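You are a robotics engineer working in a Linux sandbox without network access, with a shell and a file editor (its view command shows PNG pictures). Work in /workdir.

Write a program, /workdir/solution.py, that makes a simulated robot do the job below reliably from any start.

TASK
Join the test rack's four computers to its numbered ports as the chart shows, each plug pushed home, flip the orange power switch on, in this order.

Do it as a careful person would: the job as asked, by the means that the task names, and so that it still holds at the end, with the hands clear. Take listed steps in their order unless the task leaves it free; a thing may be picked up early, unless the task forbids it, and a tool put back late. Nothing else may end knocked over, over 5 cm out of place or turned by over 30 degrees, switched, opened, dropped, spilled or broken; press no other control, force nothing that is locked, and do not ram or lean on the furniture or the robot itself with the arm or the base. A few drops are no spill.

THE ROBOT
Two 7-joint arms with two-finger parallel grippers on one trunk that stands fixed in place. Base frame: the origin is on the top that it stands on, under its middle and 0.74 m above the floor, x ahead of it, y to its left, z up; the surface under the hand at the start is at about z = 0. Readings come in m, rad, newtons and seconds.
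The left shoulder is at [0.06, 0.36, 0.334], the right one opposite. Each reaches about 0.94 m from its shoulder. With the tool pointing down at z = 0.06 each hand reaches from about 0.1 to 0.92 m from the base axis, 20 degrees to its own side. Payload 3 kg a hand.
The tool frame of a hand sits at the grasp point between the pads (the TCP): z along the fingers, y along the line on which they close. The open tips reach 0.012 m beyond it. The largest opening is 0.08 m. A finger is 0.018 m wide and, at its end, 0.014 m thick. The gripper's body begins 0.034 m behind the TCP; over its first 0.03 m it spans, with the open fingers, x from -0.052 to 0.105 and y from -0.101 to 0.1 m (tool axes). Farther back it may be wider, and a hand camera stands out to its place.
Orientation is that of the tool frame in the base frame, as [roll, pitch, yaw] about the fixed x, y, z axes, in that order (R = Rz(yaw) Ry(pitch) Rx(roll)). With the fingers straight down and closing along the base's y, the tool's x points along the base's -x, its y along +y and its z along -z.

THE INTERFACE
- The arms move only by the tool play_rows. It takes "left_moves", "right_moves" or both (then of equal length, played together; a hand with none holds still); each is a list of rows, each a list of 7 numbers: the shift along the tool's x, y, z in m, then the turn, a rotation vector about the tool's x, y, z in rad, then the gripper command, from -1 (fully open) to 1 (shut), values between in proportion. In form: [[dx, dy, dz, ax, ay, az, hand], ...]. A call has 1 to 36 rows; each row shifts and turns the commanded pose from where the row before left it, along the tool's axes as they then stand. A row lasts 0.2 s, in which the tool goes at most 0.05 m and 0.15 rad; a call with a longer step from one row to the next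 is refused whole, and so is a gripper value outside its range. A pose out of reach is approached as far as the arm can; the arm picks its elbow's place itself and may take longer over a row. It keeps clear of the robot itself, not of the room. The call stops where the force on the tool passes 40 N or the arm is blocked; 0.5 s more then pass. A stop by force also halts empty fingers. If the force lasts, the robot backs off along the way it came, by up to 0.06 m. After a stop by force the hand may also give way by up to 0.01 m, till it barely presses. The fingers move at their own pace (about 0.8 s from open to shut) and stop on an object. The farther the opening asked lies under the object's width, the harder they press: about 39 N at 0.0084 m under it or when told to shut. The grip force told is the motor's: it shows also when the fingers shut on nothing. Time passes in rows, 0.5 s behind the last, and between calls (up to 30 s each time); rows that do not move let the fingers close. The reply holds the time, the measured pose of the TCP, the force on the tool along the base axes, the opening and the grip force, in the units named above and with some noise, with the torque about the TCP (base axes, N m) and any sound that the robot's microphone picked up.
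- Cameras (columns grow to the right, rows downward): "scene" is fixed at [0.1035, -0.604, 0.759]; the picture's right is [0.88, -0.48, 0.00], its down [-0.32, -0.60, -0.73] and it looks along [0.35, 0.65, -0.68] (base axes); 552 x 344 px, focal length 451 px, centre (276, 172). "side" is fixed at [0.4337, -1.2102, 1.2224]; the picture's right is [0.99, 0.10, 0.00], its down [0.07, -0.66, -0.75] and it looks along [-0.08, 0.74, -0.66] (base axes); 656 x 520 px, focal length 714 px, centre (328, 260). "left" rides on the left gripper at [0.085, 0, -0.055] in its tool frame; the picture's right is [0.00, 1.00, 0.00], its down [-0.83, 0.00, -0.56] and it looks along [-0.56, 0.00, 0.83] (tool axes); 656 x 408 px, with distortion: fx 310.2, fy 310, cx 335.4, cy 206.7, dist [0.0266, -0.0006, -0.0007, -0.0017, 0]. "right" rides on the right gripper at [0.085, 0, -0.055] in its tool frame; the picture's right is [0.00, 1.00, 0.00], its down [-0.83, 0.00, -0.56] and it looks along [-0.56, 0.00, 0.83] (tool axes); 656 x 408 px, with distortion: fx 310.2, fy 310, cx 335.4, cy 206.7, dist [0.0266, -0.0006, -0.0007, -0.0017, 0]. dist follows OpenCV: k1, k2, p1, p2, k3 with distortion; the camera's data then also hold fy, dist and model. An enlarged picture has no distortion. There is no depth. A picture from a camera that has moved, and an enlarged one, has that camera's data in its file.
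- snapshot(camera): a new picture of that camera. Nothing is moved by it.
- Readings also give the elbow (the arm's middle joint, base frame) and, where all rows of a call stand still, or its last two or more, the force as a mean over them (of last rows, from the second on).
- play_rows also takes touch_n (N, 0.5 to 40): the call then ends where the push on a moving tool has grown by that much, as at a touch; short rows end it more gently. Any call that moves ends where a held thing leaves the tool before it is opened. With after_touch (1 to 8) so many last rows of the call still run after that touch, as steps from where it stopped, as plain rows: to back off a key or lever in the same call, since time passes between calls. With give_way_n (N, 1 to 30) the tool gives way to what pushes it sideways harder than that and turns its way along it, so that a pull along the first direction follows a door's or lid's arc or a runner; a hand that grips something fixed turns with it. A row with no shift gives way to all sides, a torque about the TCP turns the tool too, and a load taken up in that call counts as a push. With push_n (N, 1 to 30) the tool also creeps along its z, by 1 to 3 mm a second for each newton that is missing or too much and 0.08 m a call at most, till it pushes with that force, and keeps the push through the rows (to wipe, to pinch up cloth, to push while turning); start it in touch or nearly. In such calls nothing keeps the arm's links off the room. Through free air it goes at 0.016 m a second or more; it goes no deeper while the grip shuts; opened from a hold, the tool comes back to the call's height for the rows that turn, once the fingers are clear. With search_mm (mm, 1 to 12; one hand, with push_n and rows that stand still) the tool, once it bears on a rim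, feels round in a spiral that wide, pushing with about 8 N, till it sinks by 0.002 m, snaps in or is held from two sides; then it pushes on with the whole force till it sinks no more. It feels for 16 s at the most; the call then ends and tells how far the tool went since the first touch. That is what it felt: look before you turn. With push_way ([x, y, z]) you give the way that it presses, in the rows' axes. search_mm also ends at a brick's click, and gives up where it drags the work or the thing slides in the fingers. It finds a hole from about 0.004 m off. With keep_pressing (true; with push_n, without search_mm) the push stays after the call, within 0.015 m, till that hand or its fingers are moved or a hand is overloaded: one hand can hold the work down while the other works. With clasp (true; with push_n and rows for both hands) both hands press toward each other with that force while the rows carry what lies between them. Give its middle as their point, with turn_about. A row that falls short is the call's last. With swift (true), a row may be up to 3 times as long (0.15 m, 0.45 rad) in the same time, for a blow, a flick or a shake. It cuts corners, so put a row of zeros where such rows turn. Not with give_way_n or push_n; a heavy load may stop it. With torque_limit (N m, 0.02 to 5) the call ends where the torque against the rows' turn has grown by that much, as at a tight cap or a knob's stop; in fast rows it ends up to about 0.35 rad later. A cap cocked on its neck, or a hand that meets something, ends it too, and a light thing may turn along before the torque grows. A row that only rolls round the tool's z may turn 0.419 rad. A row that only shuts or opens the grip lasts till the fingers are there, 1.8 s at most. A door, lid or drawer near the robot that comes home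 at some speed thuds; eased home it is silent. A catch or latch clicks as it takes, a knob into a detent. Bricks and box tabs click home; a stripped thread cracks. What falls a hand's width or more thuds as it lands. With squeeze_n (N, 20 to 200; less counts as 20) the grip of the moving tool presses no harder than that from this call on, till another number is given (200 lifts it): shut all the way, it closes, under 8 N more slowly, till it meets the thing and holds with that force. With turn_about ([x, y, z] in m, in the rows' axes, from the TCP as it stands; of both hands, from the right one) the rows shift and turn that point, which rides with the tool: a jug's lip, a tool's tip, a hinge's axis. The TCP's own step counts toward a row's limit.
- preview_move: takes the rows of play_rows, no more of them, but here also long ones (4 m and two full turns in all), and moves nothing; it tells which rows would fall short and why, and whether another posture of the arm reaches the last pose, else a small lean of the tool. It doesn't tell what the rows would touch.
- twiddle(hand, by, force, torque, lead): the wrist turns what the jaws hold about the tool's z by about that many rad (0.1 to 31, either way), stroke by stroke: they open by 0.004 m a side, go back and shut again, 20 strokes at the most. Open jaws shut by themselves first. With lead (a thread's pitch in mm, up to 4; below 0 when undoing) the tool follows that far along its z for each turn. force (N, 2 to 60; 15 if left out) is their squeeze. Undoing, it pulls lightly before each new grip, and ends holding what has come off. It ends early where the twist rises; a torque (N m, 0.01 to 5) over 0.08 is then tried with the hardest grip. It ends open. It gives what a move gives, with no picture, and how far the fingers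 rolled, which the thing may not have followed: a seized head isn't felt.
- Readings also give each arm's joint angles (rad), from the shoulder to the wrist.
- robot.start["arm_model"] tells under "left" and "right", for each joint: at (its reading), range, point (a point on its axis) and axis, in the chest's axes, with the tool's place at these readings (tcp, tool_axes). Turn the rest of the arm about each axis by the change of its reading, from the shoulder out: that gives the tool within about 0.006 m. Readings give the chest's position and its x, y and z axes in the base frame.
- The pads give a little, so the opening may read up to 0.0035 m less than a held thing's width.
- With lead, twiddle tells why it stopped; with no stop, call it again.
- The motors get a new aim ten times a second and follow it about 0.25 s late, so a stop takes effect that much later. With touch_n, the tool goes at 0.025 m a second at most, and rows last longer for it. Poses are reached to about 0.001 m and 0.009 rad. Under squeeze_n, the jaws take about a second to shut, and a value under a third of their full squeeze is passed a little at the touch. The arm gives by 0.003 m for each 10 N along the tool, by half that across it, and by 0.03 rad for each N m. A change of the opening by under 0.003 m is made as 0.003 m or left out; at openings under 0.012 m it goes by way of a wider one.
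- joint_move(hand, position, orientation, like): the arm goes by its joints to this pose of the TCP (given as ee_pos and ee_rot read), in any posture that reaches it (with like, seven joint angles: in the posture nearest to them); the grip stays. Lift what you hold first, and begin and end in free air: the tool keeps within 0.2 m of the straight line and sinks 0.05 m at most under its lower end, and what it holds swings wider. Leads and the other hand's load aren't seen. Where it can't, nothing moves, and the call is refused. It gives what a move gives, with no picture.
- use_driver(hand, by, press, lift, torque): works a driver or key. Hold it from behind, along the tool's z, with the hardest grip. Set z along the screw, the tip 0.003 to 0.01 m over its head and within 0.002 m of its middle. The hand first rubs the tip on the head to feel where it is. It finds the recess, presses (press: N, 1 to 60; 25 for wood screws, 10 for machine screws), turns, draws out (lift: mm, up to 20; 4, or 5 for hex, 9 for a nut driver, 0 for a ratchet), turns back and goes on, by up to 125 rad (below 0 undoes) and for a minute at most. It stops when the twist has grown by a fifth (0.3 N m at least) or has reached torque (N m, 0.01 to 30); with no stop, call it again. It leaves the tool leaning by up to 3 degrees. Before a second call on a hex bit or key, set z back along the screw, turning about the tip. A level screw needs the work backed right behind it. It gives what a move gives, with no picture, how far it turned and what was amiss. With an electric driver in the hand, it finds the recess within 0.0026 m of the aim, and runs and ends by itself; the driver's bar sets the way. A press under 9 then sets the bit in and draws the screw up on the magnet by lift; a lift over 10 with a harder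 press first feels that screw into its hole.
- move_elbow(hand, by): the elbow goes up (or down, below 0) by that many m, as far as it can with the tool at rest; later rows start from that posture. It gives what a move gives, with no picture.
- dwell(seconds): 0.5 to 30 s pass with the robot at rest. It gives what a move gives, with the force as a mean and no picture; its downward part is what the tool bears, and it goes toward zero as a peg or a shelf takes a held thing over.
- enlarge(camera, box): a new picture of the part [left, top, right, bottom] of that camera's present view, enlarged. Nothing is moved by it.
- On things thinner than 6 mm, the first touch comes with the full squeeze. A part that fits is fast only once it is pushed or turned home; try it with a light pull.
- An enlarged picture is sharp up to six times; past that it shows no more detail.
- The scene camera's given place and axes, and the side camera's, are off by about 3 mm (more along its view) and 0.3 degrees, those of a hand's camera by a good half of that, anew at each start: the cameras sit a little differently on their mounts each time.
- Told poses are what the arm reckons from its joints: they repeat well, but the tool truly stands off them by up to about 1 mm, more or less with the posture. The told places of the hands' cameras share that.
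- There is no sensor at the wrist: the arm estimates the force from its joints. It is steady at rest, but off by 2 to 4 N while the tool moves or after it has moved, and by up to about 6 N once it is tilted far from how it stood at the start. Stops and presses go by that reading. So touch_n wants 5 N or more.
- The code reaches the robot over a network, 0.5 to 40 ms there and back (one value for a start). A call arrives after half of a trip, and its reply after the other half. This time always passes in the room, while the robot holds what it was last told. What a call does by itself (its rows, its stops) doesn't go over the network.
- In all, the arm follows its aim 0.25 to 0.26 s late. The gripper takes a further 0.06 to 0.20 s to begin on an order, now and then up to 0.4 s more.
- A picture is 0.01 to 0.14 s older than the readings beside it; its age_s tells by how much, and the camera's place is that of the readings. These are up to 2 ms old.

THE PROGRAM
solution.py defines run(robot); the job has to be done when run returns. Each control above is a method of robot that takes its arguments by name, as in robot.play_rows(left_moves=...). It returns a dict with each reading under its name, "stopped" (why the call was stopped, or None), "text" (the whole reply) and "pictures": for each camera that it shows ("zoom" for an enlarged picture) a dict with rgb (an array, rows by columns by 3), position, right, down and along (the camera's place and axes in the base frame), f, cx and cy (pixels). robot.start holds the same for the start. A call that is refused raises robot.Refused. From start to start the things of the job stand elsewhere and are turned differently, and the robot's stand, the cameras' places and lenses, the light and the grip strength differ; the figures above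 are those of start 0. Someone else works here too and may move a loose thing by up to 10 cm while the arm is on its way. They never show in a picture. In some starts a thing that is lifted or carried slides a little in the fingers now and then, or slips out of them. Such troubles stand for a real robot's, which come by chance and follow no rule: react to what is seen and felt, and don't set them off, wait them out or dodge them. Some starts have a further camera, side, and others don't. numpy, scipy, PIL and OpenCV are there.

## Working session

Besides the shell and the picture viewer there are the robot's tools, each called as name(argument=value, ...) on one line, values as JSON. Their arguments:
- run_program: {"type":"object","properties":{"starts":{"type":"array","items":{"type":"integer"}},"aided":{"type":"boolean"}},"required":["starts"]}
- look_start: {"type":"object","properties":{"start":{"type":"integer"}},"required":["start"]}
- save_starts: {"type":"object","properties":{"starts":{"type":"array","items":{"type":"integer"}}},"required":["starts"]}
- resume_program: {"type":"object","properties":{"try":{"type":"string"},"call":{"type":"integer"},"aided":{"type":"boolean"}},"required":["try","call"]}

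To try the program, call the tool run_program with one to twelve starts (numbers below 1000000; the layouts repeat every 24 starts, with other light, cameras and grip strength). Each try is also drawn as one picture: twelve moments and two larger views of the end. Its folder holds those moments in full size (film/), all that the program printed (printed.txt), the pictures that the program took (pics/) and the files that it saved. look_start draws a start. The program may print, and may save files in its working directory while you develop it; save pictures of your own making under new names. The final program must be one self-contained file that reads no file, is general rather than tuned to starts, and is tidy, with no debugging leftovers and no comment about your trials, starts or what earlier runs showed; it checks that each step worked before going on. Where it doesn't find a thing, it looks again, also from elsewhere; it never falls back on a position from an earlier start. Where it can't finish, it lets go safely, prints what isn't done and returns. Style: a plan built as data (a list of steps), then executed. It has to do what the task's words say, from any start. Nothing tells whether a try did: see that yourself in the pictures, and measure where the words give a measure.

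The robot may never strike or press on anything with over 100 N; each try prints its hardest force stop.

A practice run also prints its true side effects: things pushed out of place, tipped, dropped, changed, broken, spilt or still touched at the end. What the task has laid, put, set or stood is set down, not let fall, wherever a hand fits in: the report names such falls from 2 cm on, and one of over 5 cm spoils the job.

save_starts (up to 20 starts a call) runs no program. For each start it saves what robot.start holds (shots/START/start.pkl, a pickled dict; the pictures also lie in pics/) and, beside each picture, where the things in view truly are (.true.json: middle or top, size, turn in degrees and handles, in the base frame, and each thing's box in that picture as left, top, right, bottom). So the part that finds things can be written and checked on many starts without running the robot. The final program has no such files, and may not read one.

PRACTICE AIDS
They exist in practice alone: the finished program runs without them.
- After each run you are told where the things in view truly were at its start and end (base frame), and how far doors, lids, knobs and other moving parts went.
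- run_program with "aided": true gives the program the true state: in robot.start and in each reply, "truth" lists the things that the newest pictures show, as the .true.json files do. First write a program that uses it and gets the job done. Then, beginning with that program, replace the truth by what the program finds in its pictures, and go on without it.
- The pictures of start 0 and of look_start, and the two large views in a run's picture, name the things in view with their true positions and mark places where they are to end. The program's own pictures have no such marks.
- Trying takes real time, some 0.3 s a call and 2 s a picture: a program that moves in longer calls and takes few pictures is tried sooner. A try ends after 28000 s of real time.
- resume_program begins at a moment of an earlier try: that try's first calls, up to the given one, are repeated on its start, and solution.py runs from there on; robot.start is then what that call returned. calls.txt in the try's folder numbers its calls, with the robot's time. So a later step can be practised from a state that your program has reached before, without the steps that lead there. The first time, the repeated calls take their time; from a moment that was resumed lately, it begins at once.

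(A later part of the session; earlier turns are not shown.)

```bash
cd /workdir; ls; ls runs | tail; wc -l src/*.py; cat src/a_head.py src/b_arm.py
```

```text
dev
pics
runs
shots
solution.py
src
start0
tmp
010_start1
011_start14
012_start14
013_start18
013_start2
013_start8
013_start9
014_start0
014_start14
014_start2
   93 src/a_head.py
  224 src/b_arm.py
   97 src/c_view.py
  155 src/d_rack.py
  143 src/e_plug.py
   99 src/f_room.py
  271 src/g_job.py
 1082 total
"""Patch a test rack's computers to its ports as the chart shows, then switch it on."""
from dataclasses import dataclass

import cv2
import numpy as np
from scipy.optimize import least_squares, linear_sum_assignment, minimize
from scipy.spatial.transform import Rotation

UP = np.array([0.0, 0.0, 1.0])

# The rack: jacks along its face (left is positive), their height and their frame.
JACK_SIDEWAYS = np.array([215, 146, 80, 48, 16, -16, -48, -80, -146, -215]) * 1e-3
COMPUTER_JACKS = (0, 1, 8, 9)
PORT_JACKS = (2, 3, 4, 5, 6, 7)
JACK_HEIGHT = 0.048
FRAME_OUTER = (0.0095, 0.0075)
FRAME_INNER = (0.0063, 0.0043)
LABEL_HEIGHT = 0.069
RACK_TOP = 0.084
SWITCH_TOP = 0.095
SWITCH_MIDWAY = 0.03

LEAD_HUES = {"red": 0, "yellow": 48, "green": 128, "blue": 222}

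# A plug, measured from its middle: nose ahead, boot, taper and cable behind.
NOSE_TIP = 0.0235
BOOT_FRONT = 0.0105
BOOT_REAR = -0.0105
TAPER_END = -0.0175
PLUG_TAIL = -0.0235
PLUG_WIDTH = 0.014
PLUG_HEIGHT = 0.012
CONTACTS = np.array([0.0197, 0, 0.004])
CONTACT_PITCH = 0.00102
CONTACT_LENGTH = 0.0045

# The hand, in tool axes.
FINGER_HALF_WIDTH = 0.009
FINGER_THICKNESS = 0.0145
FINGER_TIP = 0.012
HAND_BODY = np.array([[x, y, -0.035] for x in (-0.018, 0.018) for y in np.linspace(-0.101, 0.101, 13)]
                     + [[x, y, -0.065] for x in (-0.029, 0.029) for y in (-0.102, 0.102)]
                     + [[-0.052, y, z] for y in (-0.032, 0.032) for z in (-0.047, -0.06)]
                     + [[x, y, z] for x, z in ((0.075, -0.047), (0.105, -0.062)) for y in (-0.016, 0.016)])

# Ways of working.
CARRY_HEIGHT = 0.074
STAND_OFF = 0.062
SEATED_DEPTH = 0.0125
RAKE_AT = -0.02
RAKE_GOAL = -0.112
ATTEMPTS = 8


class Trouble(Exception):
    """A step did not go as planned; the caller may try another way."""


def turn(vector):
    return cv2.Rodrigues(np.asarray(vector, float))[0]


def turn_between(first, second):
    """Rotation vector, in base axes, that takes one orientation to another."""
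    return Rotation.from_matrix(second @ first.T).as_rotvec()


def tool_axes(heading, tilt=0.0, roll=0.0):
    """Fingers down, camera behind; tilt leans the fingers ahead, roll lifts the left side."""
    return turn([0, 0, heading]) @ turn([roll, 0, 0]) @ turn([0, -tilt, 0]) @ np.diag([-1.0, 1, -1])


def finger_points(opening):
    """Corners of both fingers, at their tips and further up, in tool axes."""
    return np.array([[x, side * (opening / 2 + out), z] for x in (-FINGER_HALF_WIDTH, FINGER_HALF_WIDTH)
                     for side in (1, -1) for out, z in ((0, FINGER_TIP), (FINGER_THICKNESS, FINGER_TIP),
                                                        (FINGER_THICKNESS, 0), (0.026, -0.03))])


def level(angle):
    return np.array([np.cos(angle), np.sin(angle), 0.0])


def wrapped(angle):
    return (angle + np.pi) % (2 * np.pi) - np.pi


def peak_offset(before, peak, after):
    """Place of a sampled maximum between its neighbours."""
    bend = before - 2 * peak + after
    return 0.5 * (before - after) / bend if bend < 0 else 0.0


class Linkage:
    """Kinematics of one arm, and the choice of a roomy posture for a pose."""

    def __init__(self, start, side):
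        model = start["arm_model"][side]
        chest, origin = np.array(start["chest axes"]).T, np.array(start["chest position"])
        self.rest = np.array(model["at"])
        self.axes = np.array(model["axis"]) @ chest.T
        self.axes /= np.linalg.norm(self.axes, axis=1)[:, None]
        self.points = np.array(model["point"]) @ chest.T + origin
        self.tcp = chest @ model["tcp"] + origin
        self.tool = Rotation.from_matrix(chest @ np.array(model["tool_axes"]).T).as_matrix()
        self.low, self.high = np.array(model["range"]).T
        self.sign = 1 if side == "left" else -1
        self.shoulder = self.points[0]
        self.known = {}

    def forward(self, joints):
        """Place and axes of the tool, the Jacobian, and a point on each joint."""
        axes, points = np.empty((7, 3)), np.empty((7, 3))
        spin, shift = np.eye(3), np.zeros(3)
        for i in range(7):
            axes[i], points[i] = spin @ self.axes[i], spin @ self.points[i] + shift
            spin = spin @ turn(self.axes[i] * (joints[i] - self.rest[i]))
            shift = points[i] - spin @ self.points[i]
        place = spin @ self.tcp + shift
        jacobian = np.vstack([np.cross(axes, place - points).T, 0.3 * axes.T])
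        return place, spin @ self.tool, jacobian, points

    def solve(self, joints, place, axes=None, fixed=None):
        """Nearby joints that reach a place, and an orientation if one is given; or None."""
        for _ in range(20):
            now, now_axes, jacobian, _ = self.forward(joints)
            error = np.r_[place - now, np.zeros(3) if axes is None else 0.3 * turn_between(now_axes, axes)]
            if axes is None:
                jacobian[3:] *= 0.003
            if np.linalg.norm(error) < 3e-4:
                return joints
            if fixed is not None:
                jacobian[:, fixed] = 0
            step = jacobian.T @ np.linalg.solve(jacobian @ jacobian.T + 1e-5 * np.eye(6), error)
            joints = np.clip(joints + step * min(1, 0.5 / abs(step).max()), self.low, self.high)
        return None

    def awkwardness(self, joints):
        """Grows near joint ends, singular postures, the mast, the arm's base and the sides."""
        place, axes, jacobian, points = self.forward(joints)
        margin = np.minimum(joints - self.low, self.high - joints)
        share = np.linspace(0, 1, 6)[:, None]
        links = np.vstack([points[3] + share * (points[4] - points[3]), points[2], points[6]])
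        hand = place + HAND_BODY @ axes.T
        mast = min(np.hypot(*links[:, :2].T).min(), np.hypot(*hand[:, :2].T).min() + 0.08)
        from_bases = [np.hypot(part[:, 0] - self.shoulder[0], abs(part[:, 1]) - abs(self.shoulder[1])).min()
                      for part in (hand, links[4:6])]
        outward = (self.sign * links[:, 1]).max() - abs(self.shoulder[1])
        crowding = np.maximum(0, [0.16 - mast, 2 * (0.135 - from_bases[0]), 0.2 - from_bases[1], outward - 0.03])
        return (np.sum(0.05 / (margin + 0.01)) + 0.3 * joints[4] ** 2 + 0.3 * joints[2] ** 2
                + 0.004 / np.linalg.svd(jacobian, compute_uv=False)[-1] + 1000 * crowding @ crowding)

    def postures(self, place, axes):
        """(cost, joints) of the postures that reach a pose."""
        key = tuple(np.r_[place, axes.ravel()].round(4))
            reach = np.arctan2(*(place - self.shoulder)[1::-1])
            heading = np.arctan2(-axes[1, 0], -axes[0, 0])
            self.known[key] = []
            for wrist in np.linspace(-1.2, 1.2, 9):
                last = wrapped(self.sign * (heading - reach) - wrist + 0.8) - 0.8
                seed = np.clip([-self.sign * reach, 0.3, 0, 2.5, wrist, 0.3, last], self.low, self.high)
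                joints = self.solve(seed, place, axes, fixed=4)
                if joints is not None:
                    self.known[key].append((self.awkwardness(joints), joints))

    def chain(self, first, last):
        """Cost and postures of the easiest way between two poses that turns the hand the short way round."""
        ways = [(cost + later + 0.1 * np.sum((end - start) ** 2), (start, end))
                for cost, start in self.postures(*first) for later, end in self.postures(*last)
                if abs((end - start) @ [1, 0, 1, 0, -1, 0, -1]) < 3.4]
        return min(ways, key=lambda way: way[0], default=(np.inf, None))


class Arm:
    """Moves and pictures of one hand; keeps track of the pose that it was last told."""

    def __init__(self, robot, readings, side):
        self.robot, self.readings, self.side = robot, readings, side
        self.linkage = Linkage(robot.start, side)
        self.grip = -1.0
        self.aim_at_present_pose()
        picture = robot.start["pictures"][side]
        self.lens = picture
        self.camera_place = self.axes.T @ (picture["position"] - self.place)
        self.camera_axes = np.array([picture[k] for k in ("right", "down", "along")]) @ self.axes

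    @property
    def place(self):
        return np.array(self.readings[self.side + "_ee_pos"])

    @property
    def axes(self):
        return Rotation.from_euler("xyz", self.readings[self.side + "_ee_rot"]).as_matrix()

    @property
    def joints(self):
        return np.array(self.readings[self.side + "_joint angles"])

    @property
    def force(self):
        return np.array(self.readings[self.side + "_contact_force"])

    @property
    def opening(self):
        return self.readings[self.side + "_width"]

    def aim_at_present_pose(self):
        self.aim, self.aim_axes = self.place, self.axes

    def call(self, control, **arguments):
        try:
            reply = getattr(self.robot, control)(**arguments)
        except self.robot.Refused as refusal:
            raise Trouble(f"{control} was refused: {refusal}") from None
        self.readings.update(reply)
        return reply

    def play(self, rows, **options):
        reply = self.call("play_rows", **{self.side + "_moves": rows}, **options)
        short = "out of reach" in reply["text"]
        if reply["stopped"] or short or "push_n" in options:
            self.aim_at_present_pose()
        if short:
            raise Trouble("a move fell short")
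        return reply

    def line(self, place, axes=None, step=0.02, **options):
        """Straight move of the tool; returns the reply."""
        axes = self.aim_axes if axes is None else axes
        shift, spin = place - self.aim, self.aim_axes.T @ turn_between(self.aim_axes, axes)
        count = int(np.ceil(max(np.linalg.norm(shift) / step, np.linalg.norm(spin) / 0.08, 1)))
        count = min(count, 36)
        rows = [[*((self.aim_axes @ turn(spin * i / count)).T @ shift / count).tolist(),
                 *(spin / count).tolist(), self.grip] for i in range(count)]
        self.aim, self.aim_axes = np.array(place), axes
        return self.play(rows, **options)

    def rest(self, rows=1, **options):
        return self.play([[0.0] * 6 + [self.grip]] * rows, **options)

    def set_opening(self, width):
        grip = float(1 - width / 0.04)
        if grip != self.grip:
            self.grip = grip
            self.rest()

    def travel(self, place, axes, room, slack=0.12, like=None):
        """Move by the joints into a roomy posture, the hand clear of the room and near the straight way."""
        near, weight = (self.joints, 0.05) if like is None else (like, 1.0)
        options = sorted(self.linkage.postures(place, axes),
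                         key=lambda item: item[0] + weight * np.sum((item[1] - near) ** 2))
        for _, joints in options[:6]:
            stations = self.stations(self.joints, joints, room, slack)
            if stations is None:
                continue
            goals = [self.linkage.forward(station)[:2] for station in stations[:-1]] + [(place, axes)]
            try:
                stopped = any(self.joint_move(station, *goal)["stopped"] for station, goal in zip(stations, goals))
            except Trouble:
                continue
            if stopped:
                self.aim_at_present_pose()
                raise Trouble("the arm was stopped on its way")
            return
        raise Trouble("the arm finds no way to that pose")

    def joint_move(self, joints, place, axes):
        reply = self.call("joint_move", hand=self.side, position=place.tolist(), like=joints.tolist(),
                          orientation=Rotation.from_matrix(axes).as_euler("xyz").tolist())
        self.aim, self.aim_axes = np.array(place), axes
        return reply

    def stations(self, first, last, room, slack, depth=0):
        """Postures between which plain joint moves are safe; None if none are found."""
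        shares = np.linspace(0, 1, 9 + 2 * int(4 * abs(last - first).max()))[:, None]
        way = first + shares * (last - first)
        poses = [self.linkage.forward(joints)[:2] for joints in way]
        places = np.array([place for place, _ in poses])
        clear, low = np.transpose([(room.clearance(*pose, self.opening), pose[0][2]) for pose in poses])
        crowded = np.array([self.linkage.awkwardness(joints) for joints in way])
        straight = places[0] + shares * (places[-1] - places[0])
        if (clear.min() > min(0.012, clear[0] - 0.002, clear[-1] - 0.002)
                and low.min() > min(low[0], low[-1]) - slack / 4
                and crowded.max() < max(crowded[0], crowded[-1]) + 1.5
                and np.linalg.norm(places - straight, axis=1).max() < slack):
            return [last]
        if depth == 4:
            return None
        half = len(way) // 2
        place = straight[half] + UP * min(slack / 4, 0.1 * abs(last - first).max())
        axes = turn(turn_between(poses[0][1], poses[-1][1]) / 2) @ poses[0][1]
        middles = [self.linkage.solve(way[half], place, wanted) for wanted in (axes, None)]
        for middle in sorted((joints for joints in middles if joints is not None), key=self.linkage.awkwardness):
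            before = self.stations(first, middle, room, slack, depth + 1)
            after = before and self.stations(middle, last, room, slack, depth + 1)
            if after:
                return before + after
        return None

    def view(self, picture):
        return View(picture, self.place + self.axes @ self.camera_place, self.camera_axes @ self.axes.T)

    def look(self):
        return self.view(self.call("snapshot", camera=self.side)["pictures"][self.side])

    def look_closer(self, point, width):
        """Enlarged picture, so many pixels wide, round a point of the room."""
        whole = self.view(self.lens)
        size = np.array(whole.rgb.shape[1::-1])
        half = size * width / size[0] / 2
        middle = np.clip(whole.pixels(point), half, size - half)
        box = [int(edge) for edge in (*(middle - half), *(middle + half))]
        return self.view(self.call("enlarge", camera=self.side, box=box)["pictures"]["zoom"])
```

```bash
cd /workdir; cat src/c_view.py src/d_rack.py
```

```text
class View:
    """A picture and the camera that took it."""

    def __init__(self, picture, place, axes):
        self.rgb, self.place, self.axes = picture["rgb"], place, axes
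        self.focal = np.array([picture["f"], picture.get("fy", picture["f"])])
        self.centre = np.array([picture["cx"], picture["cy"]]) - 0.5
        self.distortion = np.array(picture.get("dist", np.zeros(5)), float)

    def pixels(self, points):
        local = (np.asarray(points) - self.place) @ self.axes.T
        depth = np.maximum(local[..., 2], 1e-4)
        x, y = np.clip(local[..., 0] / depth, -3, 3), np.clip(local[..., 1] / depth, -3, 3)
        k1, k2, p1, p2, k3 = self.distortion
        square = x * x + y * y
        radial = 1 + square * (k1 + square * (k2 + square * k3))
        bent = np.stack([x * radial + 2 * p1 * x * y + p2 * (square + 2 * x * x),
                         y * radial + 2 * p2 * x * y + p1 * (square + 2 * y * y)], -1)
        return bent * self.focal + self.centre

    def ray(self, pixel):
        flat = ((np.asarray(pixel, float) - self.centre) / self.focal).reshape(1, 1, 2)
        return np.r_[cv2.undistortPoints(flat, np.eye(3), self.distortion).ravel(), 1] @ self.axes

    def on_plane(self, direction, point, normal):
        return self.place + direction * ((point - self.place) @ normal) / (direction @ normal)

    def shows(self, points, border=0):
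        pixels = self.pixels(points)
        size = np.array(self.rgb.shape[1::-1]) - 1
        return np.all((pixels >= border) & (pixels <= size - border), axis=-1)

    def sample(self, image, points):
        return sample(image, self.pixels(points))

    def flatten(self, image, middle, across, down, size, scale):
        """The image as it lies on a plane of the room: size in pixels, scale in m a pixel."""
        columns, rows = [(np.arange(n) - (n - 1) / 2) * scale for n in size]
        return self.sample(image, middle + columns[None, :, None] * across + rows[:, None, None] * down)


def sample(image, pixels):
    where = np.atleast_2d(pixels[..., 0]).astype(np.float32), np.atleast_2d(pixels[..., 1]).astype(np.float32)
    return cv2.remap(image, *where, cv2.INTER_LINEAR).reshape(pixels.shape[:-1] + image.shape[2:])


def log_brightness(rgb, blur=0.7):
    return cv2.GaussianBlur(np.log(rgb.astype(np.float32).mean(2) + 8), (0, 0), blur)


def best_match(scores):
    """Highest score of a map and its (column, row), between pixels; None on the map's rim."""
    _, best, _, (column, row) = cv2.minMaxLoc(scores)
    if not (0 < column < scores.shape[1] - 1 and 0 < row < scores.shape[0] - 1):
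        return best, None
    return best, np.array([column + peak_offset(*scores[row, column - 1:column + 2]),
                           row + peak_offset(*scores[row - 1:row + 2, column])])


# Edges of a dark finger pad: tool x, distance out from its gripping face, tool z; in mm.
PAD_EDGES = np.array([[[8.8, -1.1, 9.7], [8.8, 9.0, 9.8]], [[8.8, 9.0, 9.8], [8.8, 9.3, -5.5]],
                      [[8.8, 8.0, -5.7], [-8.8, 8.3, -5.4]], [[-8.8, 8.3, -5.4], [-8.8, 0, -5.2]],
                      [[-8.8, 0, -5.2], [-8.8, 0, 1.3]]]) * 1e-3


def calibrate(arm, picture, opening):
    """Find where the camera truly sits on the hand, from the open pads in its picture."""
    bright = log_brightness(picture["rgb"])
    share = np.linspace(0.12, 0.88, 12)[:, None]
    along = PAD_EDGES[:, 1:] - PAD_EDGES[:, :1]
    outline = (PAD_EDGES[:, :1] + share * along + [0, opening / 2, 0]).reshape(-1, 3)
    ahead = outline + 0.01 * np.repeat(along[:, 0], len(share), 0)
    shifts = np.stack(np.meshgrid(*[np.arange(-36.0, 37)] * 2), -1)

    def camera(change):
        return View(picture, arm.camera_place + change[:3], turn([0, 0, change[3]]) @ arm.camera_axes)

    change = np.zeros(4)
    for _ in range(3):
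        view, seen = camera(change), []
        for side in (1, -1):
            pixels = view.pixels(outline * [1, side, 1])
            tangent = view.pixels(ahead * [1, side, 1]) - pixels
            outward = side * tangent[:, ::-1] * [1, -1] / np.linalg.norm(tangent, axis=1)[:, None]
            contrast = sum(np.tanh(2 * (sample(bright, shifts + pixel + out) - sample(bright, shifts + pixel - out)))
                           for pixel, out in zip(pixels, outward)) / len(pixels)
            score, where = best_match(contrast.astype(np.float32))
            if where is None or score < 0.25:
                raise Trouble("the pads are not clear in the picture")
            seen.append(pixels.mean(0) + where + shifts[0, 0])
        change = least_squares(lambda c: np.ravel([camera(c).pixels(outline * [1, side, 1]).mean(0)
                                                   for side in (1, -1)]) - np.ravel(seen), change, x_scale=1e-3).x
    view = camera(change)
    arm.camera_place, arm.camera_axes = view.place, view.axes
    return change, score


def colour_maps(rgb):
    """For each lead's colour, how surely each pixel has it (0 to 1)."""
    image = cv2.GaussianBlur(rgb.astype(np.float32), (0, 0), 0.6)
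    some = image[::4, ::4].reshape(-1, 3) + 1
    grey = some[(some.min(1) > 0.7 * some.max(1)) & (some.max(1) > 30)]
    if len(grey):
        image /= np.median(grey / grey.mean(1, keepdims=True), axis=0)
    hue, saturation, value = cv2.split(cv2.cvtColor(image, cv2.COLOR_RGB2HSV))
    maps = {}
    for name, own in LEAD_HUES.items():
        vivid = saturation * value / (value + 12) * np.clip((22 - abs((hue - own + 180) % 360 - 180)) / 6, 0, 1)
        full = np.maximum(cv2.dilate(vivid, np.ones((7, 7), np.uint8)), 0.45)
        maps[name] = np.clip((vivid / full - 0.33) / 0.45, 0, 1)
    return maps


def paleness(rgb):
    return np.sqrt(rgb.min(2).astype(np.float32))


def frame_pattern(sideways, scale):
    """How jack frames at these places look on the rack's face, at so many m a pixel."""
    size = np.array([2 * max(abs(sideways)) + 0.025, 0.019]) // scale
    across, down = [(np.arange(4 * n) - (4 * n - 1) / 2) * scale / 4 for n in size]
    across, down = abs(across[:, None] + sideways).min(1), abs(down)[:, None]
    frames = [(across < half[0]) & (down < half[1]) for half in (FRAME_OUTER, FRAME_INNER)]
    pattern = (frames[0] & ~frames[1]).astype(np.float32)
    return cv2.GaussianBlur(cv2.resize(pattern, size.astype(int), interpolation=cv2.INTER_AREA), (0, 0), 0.8)


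class Rack:
    """The rack's place: the middle of its face at table height, and its heading."""

    def __init__(self, origin, heading):
        self.origin, self.heading = origin, heading
        self.axes = turn([0, 0, heading])
        self.inward, self.left = self.axes.T[:2]

    def point(self, depth, sideways, height):
        return self.origin + self.axes @ [depth, sideways, height]

    def local(self, points):
        """Depth behind the face (below 0 in front of it), distance to the left, height."""
        return (points - self.origin) @ self.axes

    def jack(self, number):
        return self.point(0, JACK_SIDEWAYS[number], JACK_HEIGHT)

    def match(self, view, image, middle, pattern, scale, reach):
        """Score and place of the pattern on the face, within reach (across, up) of a point."""
        margin = (np.array(reach) / scale).astype(int)
        face = view.flatten(image, middle, -self.left, -UP, pattern.shape[::-1] + 2 * margin, scale)
        score, where = best_match(cv2.matchTemplate(face, pattern, cv2.TM_CCOEFF_NORMED))
        if where is None:
            return 0.0, middle
        across, down = (where - margin) * scale
        return score, middle - across * self.left - down * UP

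    def spot_jack(self, view, number):
        """Where a jack is seen on the plane of the face, or None."""
        score, place = self.match(view, paleness(view.rgb), self.jack(number),
                                  frame_pattern(np.zeros(1), 2.5e-4), 2.5e-4, (0.008, 0.008))
        return place if score > 0.55 else None


def find_rack(view):
    """Search the picture for the row of ten jacks, then fit the rack to the single ones."""
    pale, pattern, found = paleness(view.rgb), frame_pattern(JACK_SIDEWAYS, 0.0015), []
    for heading in np.linspace(-0.15, 0.15, 11):
        for distance in np.arange(0.1, 0.36, 0.004):
            rack = Rack(view.place * [1, 1, 0] + distance * level(heading), heading)
            score, middle = rack.match(view, pale, rack.point(0, 0, JACK_HEIGHT), pattern, 0.0015, (0.2, 0.004))
            found.append((score, Rack(middle * [1, 1, 0], heading)))
    score, rack = max(found, key=lambda item: item[0])
    if score < 0.4:
        raise Trouble("the rack's jacks are not in view")
    for _ in range(2):
        seen = {number: place for number in range(len(JACK_SIDEWAYS))
                if (place := rack.spot_jack(view, number)) is not None}
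        if len(seen) < 6:
            raise Trouble("too few of the rack's jacks are in view")

        def misses(pose):
            trial = Rack(np.r_[pose[:2], 0], pose[2])
            return np.ravel([view.pixels(trial.jack(n)) - view.pixels(place) for n, place in seen.items()])

        pose = least_squares(misses, [*rack.origin[:2], rack.heading], loss="soft_l1", x_scale=1e-3).x
        rack = Rack(np.r_[pose[:2], 0], pose[2])
    return rack


def glyph(patch):
    """The pale sign nearest the middle of a dark patch, cropped and scaled for comparison."""
    rows, columns = patch.shape
    core = patch[rows // 4:-rows // 4, columns // 4:-columns // 4]
    dark, light = np.percentile(core, [10, 95])
    _, labels, boxes, middles = cv2.connectedComponentsWithStats((patch > (dark + light) / 2).astype(np.uint8))
    signs = [n for n, (left, top, width, height, _) in enumerate(boxes)
             if n and height > rows / 5 and min(left, top, columns - left - width, rows - top - height) > 0]
    if not signs:
        raise Trouble("a label cannot be read")
    sign = min(signs, key=lambda n: np.hypot(*(middles[n] - [columns / 2, rows / 2])))
    left, top, width, height, _ = boxes[sign]
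    shape = (labels[top:top + height, left:left + width] == sign).astype(np.float32)
    shape = cv2.GaussianBlur(cv2.resize(shape, (24, 32), interpolation=cv2.INTER_AREA), (0, 0), 1.2).ravel()
    shape -= shape.mean()
    return shape / (np.linalg.norm(shape) + 1e-6)


def rack_label(view, rack, number):
    middle = rack.point(0, JACK_SIDEWAYS[number], LABEL_HEIGHT)
    return glyph(view.flatten(paleness(view.rgb), middle, -rack.left, -UP, (104, 104), 2.5e-4))


def chart_lines(view, rack):
    """Pixels of the left and right end of each coloured line on the chart, the top one first."""
    lines = {}
    for name, colour in colour_maps(view.rgb).items():
        count, labels, boxes, _ = cv2.connectedComponentsWithStats((colour > 0.5).astype(np.uint8))
        for part in sorted(range(1, count), key=lambda n: -boxes[n, 4])[:4]:
            pixels = np.argwhere(labels == part)[:, ::-1].astype(float)
            middle = pixels.mean(0)
            along, across = np.linalg.eigh(np.cov(pixels.T, bias=True))[1].T[::-1]
            spread = (pixels - middle) @ along
            ends = [middle + end * along for end in (spread.min(), spread.max())]
            if np.ptp(spread) > max(60, 40 * np.std((pixels - middle) @ across)):
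                lines[name] = sorted(ends, key=lambda end: -view.ray(end) @ rack.left)
                break
    if len(lines) < len(LEAD_HUES):
        raise Trouble("the chart's lines are not all in view")
    return dict(sorted(lines.items(), key=lambda line: -view.ray(np.mean(line[1], 0))[2]))


def read_chart(view, rack, labels):
    """For each lead's colour, the jacks (computer, port) whose labels stand at its line's ends."""
    lines = chart_lines(view, rack)
    corners = np.array([[end, row] for row in range(len(lines)) for end in (0, 1)], float)
    ends = np.reshape(list(lines.values()), (-1, 2))
    mapping = cv2.findHomography(corners, ends)[0]
    if mapping is None or abs(cv2.perspectiveTransform(corners[None], mapping)[0] - ends).max() > 6:
        raise Trouble("a part of the chart is hidden")
    tile = np.stack(np.meshgrid(np.linspace(-0.12, 0.12, 96), np.linspace(-0.45, 0.45, 96)), -1)
    pale = paleness(view.rgb)
    columns = [np.array([glyph(sample(pale, cv2.perspectiveTransform(tile + [across, row], mapping)))
                         for row in range(len(lines))]) @ np.transpose(labels) for across in (-0.115, 1.115)]
    columns.sort(key=lambda likeness: -likeness[:, COMPUTER_JACKS].max(1).sum())
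    chosen = []
    for likeness, jacks in zip(columns, (COMPUTER_JACKS, PORT_JACKS)):
        rows, best = linear_sum_assignment(likeness[:, jacks], maximize=True)
        if likeness[:, jacks][rows, best].min() < 0.75:
            raise Trouble("the chart's signs are not clear")
        chosen.append([jacks[n] for n in best])
    return dict(zip(lines, zip(*chosen)))
```

```bash
cd /workdir; cat src/e_plug.py src/f_room.py
```

```text
def plug_points():
    """Points (ahead, left, up) on a plug's coloured part, and ones just off it."""
    ring = np.array([[1, 0], [0.9, 0.9], [0, 1], [-0.9, 0.9], [-1, 0], [-0.9, -0.9], [0, -1], [0.9, -0.9]])
    sections = [(9.3, 6.4, 5.5), (7, 6.5, 5.5), (3, 6.5, 5.5), (-2, 6.5, 5.5), (-7, 6.5, 5.5), (-10.5, 6.4, 5.4),
                (-14, 4.5, 4), (-17, 2.9, 2.9), (-20, 2.5, 2.5), (-23, 2, 2)]
    on = [[ahead, *(point * (wide, high))] for ahead, wide, high in sections for point in ring
          if ahead < 0 or point[1] >= 0]
    off = [[ahead, left, 4] for ahead in (14.5, 16.5, 19, 22) for left in (-5, -2, 2, 5)]
    off += [[ahead, side * left, 0] for ahead, left in ((5, 14), (-5, 14), (-19, 9), (-23, 8)) for side in (1, -1)]
    return np.array(on) * 1e-3, np.array(off) * 1e-3


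ON_PLUG, OFF_PLUG = plug_points()


@dataclass
class Plug:
    colour: str
    place: np.ndarray
    heading: float
    score: float = 0.0

    def points(self, ahead, left=0.0):
        ahead, left = np.broadcast_arrays(ahead, left)
        return self.place + np.stack([ahead, left, 0 * ahead], -1) @ turn([0, 0, self.heading]).T

    def outline(self):
        ahead = np.linspace(PLUG_TAIL - 0.01, NOSE_TIP, 20)
        half = np.interp(ahead, [PLUG_TAIL, TAPER_END, BOOT_REAR], [0.003, 0.004, PLUG_WIDTH / 2])
        return np.vstack([self.points(ahead, half), self.points(ahead, -half)])

    def distance(self, points):
        ahead, left, _ = ((points - self.place) @ turn([0, 0, self.heading])).T
        half = np.interp(ahead, [TAPER_END, BOOT_REAR], [0.004, PLUG_WIDTH / 2])
        return np.maximum(abs(ahead) - NOSE_TIP, abs(left) - half)


class Sight:
    """What a picture tells about the leads."""

    def __init__(self, view):
        self.view, self.colours = view, colour_maps(view.rgb)
        self.any_lead = np.maximum.reduce(list(self.colours.values()))

    def likeness(self, colour, places, axes):
        """How well a plug of that colour fits the picture at each pose; other leads may cross it."""
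        own = self.colours[colour]
        on, off = [self.view.pixels(places[:, None] + points @ np.swapaxes(axes, -1, -2))
                   for points in (ON_PLUG, OFF_PLUG)]
        return (0.4 * sample(own, on) + 0.6 * sample(self.any_lead, on)).mean(1) - 0.6 * sample(own, off).mean(1)

    def fit(self, plug, reach, swing):
        """The best fitting level pose within reach (m) and swing (rad) of a plug's."""
        for headings in (2 * int(swing / 0.17) + 5, 5, 5, 5):
            steps = np.linspace(-reach, reach, 2 * int(reach / 0.005) + 5)
            grid = np.stack(np.meshgrid(steps, steps, np.linspace(-swing, swing, headings)), -1).reshape(-1, 3)
            places = plug.place + grid * [1, 1, 0]
            axes = Rotation.from_rotvec(np.outer(plug.heading + grid[:, 2], UP)).as_matrix()
            scores = self.likeness(plug.colour, places, axes)
            best = scores.argmax()
            plug = Plug(plug.colour, places[best], wrapped(plug.heading + grid[best, 2]), scores[best])
            reach, swing = steps[1] - steps[0], 2 * swing / (headings - 1)
        return plug

    def plugs(self, rack, seated):
        """The loose plugs on the table in front of the rack; seated maps jacks to colours."""
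        scale, size = 0.001, (900, 380)
        middle = rack.point(-scale * size[1] / 2, 0, PLUG_HEIGHT / 2)
        table = [self.view.flatten(image, middle, -rack.left, -rack.inward, size, scale)
                 for image in (self.any_lead, *self.colours.values())]
        thickness = cv2.distanceTransform((table[0] > 0.4).astype(np.uint8), cv2.DIST_L2, 5) * scale
        found = []
        for colour, own in zip(self.colours, table[1:]):
            weight = cv2.GaussianBlur(own, (0, 0), 4) * (thickness > 0.0035)
            taken = [rack.jack(jack) - 0.018 * rack.inward for jack in seated if seated[jack] == colour]
            taken = [self.view.on_plane(place - self.view.place, middle, UP) for place in taken]
            fits = []
            while len(fits) < 6 and weight.max() > 0.45:
                column, row = cv2.minMaxLoc(weight)[3]
                cv2.circle(weight, (column, row), 16, 0, -1)
                place = middle - scale * ((column - size[0] / 2) * rack.left + (row - size[1] / 2) * rack.inward)
                if all(np.linalg.norm(place - other) > 0.017 for other in taken):
                    fits.append(self.fit(Plug(colour, place, 0.0), 0.009, np.pi))
            kept = []
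            for plug in sorted(fits, key=lambda plug: -plug.score):
                if plug.score > 0.62 and all(np.linalg.norm(plug.place - other.place) > 0.0125 for other in kept):
                    kept.append(plug)
            found += kept[:2 - len(taken)]
        return found


def spot_contacts(view, near):
    """Middle of the eight gold contacts on a held plug and the way along their row, or None."""
    red, green, blue = cv2.split(cv2.GaussianBlur(view.rgb.astype(np.float32), (0, 0), 0.8))
    gold = ((red + green) / 2 - blue) / (red + green + blue + 20)
    pitch = CONTACT_PITCH * view.focal[0] / ((near - view.place) @ view.axes[2])
    half = np.array([9, 16]) * pitch
    (left, top), (right, bottom) = np.maximum(0, view.pixels(near) + [-half, half]).astype(int)
    gold, best = gold[top:bottom, left:right], (0.0,)
    columns, rows = np.meshgrid(*[np.arange(-int(reach * pitch), int(reach * pitch) + 1) for reach in (5, 2.2)])
    if np.any(np.less(gold.shape, np.add(columns.shape, 3))):
        return None

    def match(spacing, slope, length):
        across, down = columns / spacing, rows - slope * columns
        pattern = ((1 + np.cos(2 * np.pi * (across + 0.5))) * (abs(across) < 4)
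                   * np.clip(length * pitch / 2 - abs(down) + 0.5, 0, 1))
        return best_match(cv2.matchTemplate(gold, pattern.astype(np.float32), cv2.TM_CCOEFF_NORMED))

    length = CONTACT_LENGTH / CONTACT_PITCH * abs(view.ray(view.pixels(near)) @ UP) / np.linalg.norm(view.ray(view.pixels(near)))
    for spacing in pitch * np.linspace(0.88, 1.12, 9):
        for slope in (-0.12, 0, 0.12):
            best = max(best, (match(spacing, slope, length)[0], spacing, slope, length))
    shape = minimize(lambda values: -match(*values)[0], best[1:], method="Nelder-Mead",
                     options=dict(initial_simplex=best[1:] + np.diag([0.02 * pitch, 0.05, 0.4, 0])[:, :3],
                                  xatol=0.005, fatol=1e-4)).x
    score, where = match(*shape)
    if score < 0.6:
        return None
    middle = where + [left + columns.max(), top + rows.max()]
    first, last = [view.ray(middle + side * shape[0] * np.array([1, shape[1]])) for side in (-0.5, 0.5)]
    distance = CONTACT_PITCH / np.linalg.norm(last - first)
    return view.place + distance * view.ray(middle), (last - first) * distance / CONTACT_PITCH


def held_plug(view, colour, near, axes):
    """Nose tip and axes (ahead, left, up) of a held plug, from where they should be; or None."""
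    seen = spot_contacts(view, near + axes @ (CONTACTS - [NOSE_TIP, 0, 0]))
    if seen is None:
        return None
    contacts, row = seen
    pitches, poses = np.linspace(-0.6, 0.6, 61), []
    for pitch in pitches:
        ahead, _, up = (axes @ turn([0, pitch, 0])).T
        left = view.on_plane(contacts + 0.003 * row - view.place, contacts, ahead) - contacts
        left *= np.sign(left @ axes[:, 1]) / np.linalg.norm(left)
        poses.append(np.stack([ahead, left, np.cross(ahead, left)], 1))
    poses = np.array(poses)
    scores = Sight(view).likeness(colour, contacts - poses @ CONTACTS, poses)
    pose = poses[cv2.GaussianBlur(scores, (0, 0), 1.5).argmax()]
    return contacts + pose @ ([NOSE_TIP, 0, 0] - CONTACTS), pose


class Room:
    """Boxes that the hand has to keep off, as (low corner, high corner) in the rack's axes."""

    def __init__(self, rack, seated=(), known=True):
        self.rack = rack
        boxes = [([-0.003, -0.26, -1], [0.2, 0.26, 0.025]), ([0, -0.25, -1], [0.2, 0.25, RACK_TOP]),
                 ([0.012, -0.11, -1], [0.2, 0.11, SWITCH_TOP]), ([0.14, -1, -1], [1, 1, 0.38]),
                 ([-1, -1, -1], [1, -0.33, 0.055]), ([-1, 0.33, -1], [1, 1, 0.055])]
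        for jack in seated:
            sideways = JACK_SIDEWAYS[jack]
            boxes.append(([-0.036, sideways - 0.007, 0.03], [0, sideways + 0.007, JACK_HEIGHT + 0.006]))
        if not known:
            boxes.append(([-1, -1, -1], [1, 1, 0.12]))
        self.low, self.high = np.swapaxes(boxes, 0, 1)

    def clearance(self, place, axes, opening):
        """Least distance from the hand to the boxes, and from its body to what lies on the table."""
        points = self.rack.local(place + np.vstack([HAND_BODY, finger_points(opening)]) @ axes.T)
        boxes = np.maximum(self.low - points[:, None], points[:, None] - self.high).max(2).min()
        return min(boxes, points[:len(HAND_BODY), 2].min() - PLUG_HEIGHT)


@dataclass
class Grasp:
    """How the hand takes a plug: its turn against the plug's heading, its lean, and the fingers' place."""
    skew: float
    tilt: float
    roll: float
    ahead: float
    opening: float
    camera_ahead: bool

    def axes(self, heading, roll=0.0):
        return tool_axes(heading, self.tilt, roll) @ turn(np.pi * self.camera_ahead * UP)

    def pose(self, plug):
        axes = self.axes(plug.heading + self.skew, self.roll)
        tips = (finger_points(self.opening) @ axes.T)[:, 2].min()
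        height = max(0.0165, 0.002 - tips)
        return plug.points(self.ahead) * [1, 1, 0] + height * UP - 0.008 * axes[:, 2] * [1, 1, 0], axes

    def footprint(self, plug):
        """Points on the table under the open fingers."""
        ahead, out = np.meshgrid(np.linspace(-1, 1, 5) * FINGER_HALF_WIDTH,
                                 self.opening / 2 + np.linspace(0, FINGER_THICKNESS, 4))
        hand = Plug(plug.colour, plug.points(self.ahead), plug.heading + self.skew)
        return np.vstack([hand.points(ahead.ravel(), side * out.ravel()) for side in (1, -1)])

    def penalty(self, plug, others, room):
        """Grows for a leaning or turned hand and for fingers near other plugs; infinite if it cannot be."""
        gap = min((other.distance(self.footprint(plug)).min() for other in others), default=1.0)
        clear = room.clearance(*self.pose(plug), self.opening)
        if gap < 0.001 or clear < 0.003:
            return np.inf
        return (16 * self.skew ** 2 + 4 * (self.tilt - 0.1) ** 2 + 4 * abs(self.roll) + 0.7 * self.camera_ahead
                + 100 * abs(self.ahead + 0.003) + 100 * max(0, 0.025 - self.opening)
                + 300 * max(0, 0.004 - gap) + 200 * max(0, 0.006 - clear))


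GRASPS = [Grasp(skew, tilt, roll, ahead, opening + 0.02 * abs(skew), camera_ahead)
          for skew in (0, 0.2, -0.2, 0.4, -0.4) for tilt in (0.05, 0.25, 0.45) for roll in (0, 0.12, -0.12)
          for ahead in (-0.003, -0.007, 0.001) for opening in (0.025, 0.021) for camera_ahead in (False, True)]


def possible_grasps(plug, plugs, room):
    """(penalty, grasp) of all grasps for which there is room, the best first."""
    others = [other for other in plugs if other is not plug and np.linalg.norm(other.place - plug.place) < 0.07]
    rated = [(grasp.penalty(plug, others, room), grasp) for grasp in GRASPS]
    return sorted((item for item in rated if item[0] < np.inf), key=lambda item: item[0])


def rake_pose(rack, depth, sideways, height, tilt):
    """Pose of the shut hand, facing the rack, whose fingers' lowest edge lies at that place."""
    axes = tool_axes(rack.heading, tilt)
    return rack.point(depth, sideways, height) - axes @ [FINGER_HALF_WIDTH, 0, FINGER_TIP], axes


def rake_stroke(plug, plugs, room, goal):
    """First and last pose of a stroke that draws a plug's tail to that depth, or first the plug in its way."""
    rack = room.rack
    sideways = rack.local(plug.points(RAKE_AT))[1]
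    depth, own_sideways, _ = rack.local(plug.place)
    for other in sorted(plugs, key=lambda other: -rack.local(other.place)[0]):
        outline = rack.local(other.outline())
        lane = outline[abs(outline[:, 1] - (sideways + own_sideways) / 2) < 0.028]
        if rack.local(other.place)[0] < depth - 0.005 and len(lane) and lane[:, 0].max() > goal - 0.02:
            if goal > -0.2:
                return rake_stroke(other, plugs, room, min(goal - 0.042, rack.local(other.place)[0] - 0.02))
    outline = rack.local(plug.outline())
    behind = outline[abs(outline[:, 1] - sideways) < FINGER_THICKNESS + 0.003, 0].max()
    for start in behind + np.arange(0.009, -0.03, -0.001):
        for tilt in (0.1, 0.2, 0.3, 0.4, 0.5):
            first = rake_pose(rack, start, sideways, 0.002, tilt)
            if room.clearance(*first, 0) > 0.002:
                end = min(goal, behind - 0.025)
                return plug, first, rake_pose(rack, end, sideways, 0.002, max(0.1, tilt - 7 * (start - end)))
    raise Trouble(f"the fingers cannot get at the {plug.colour} plug")
```

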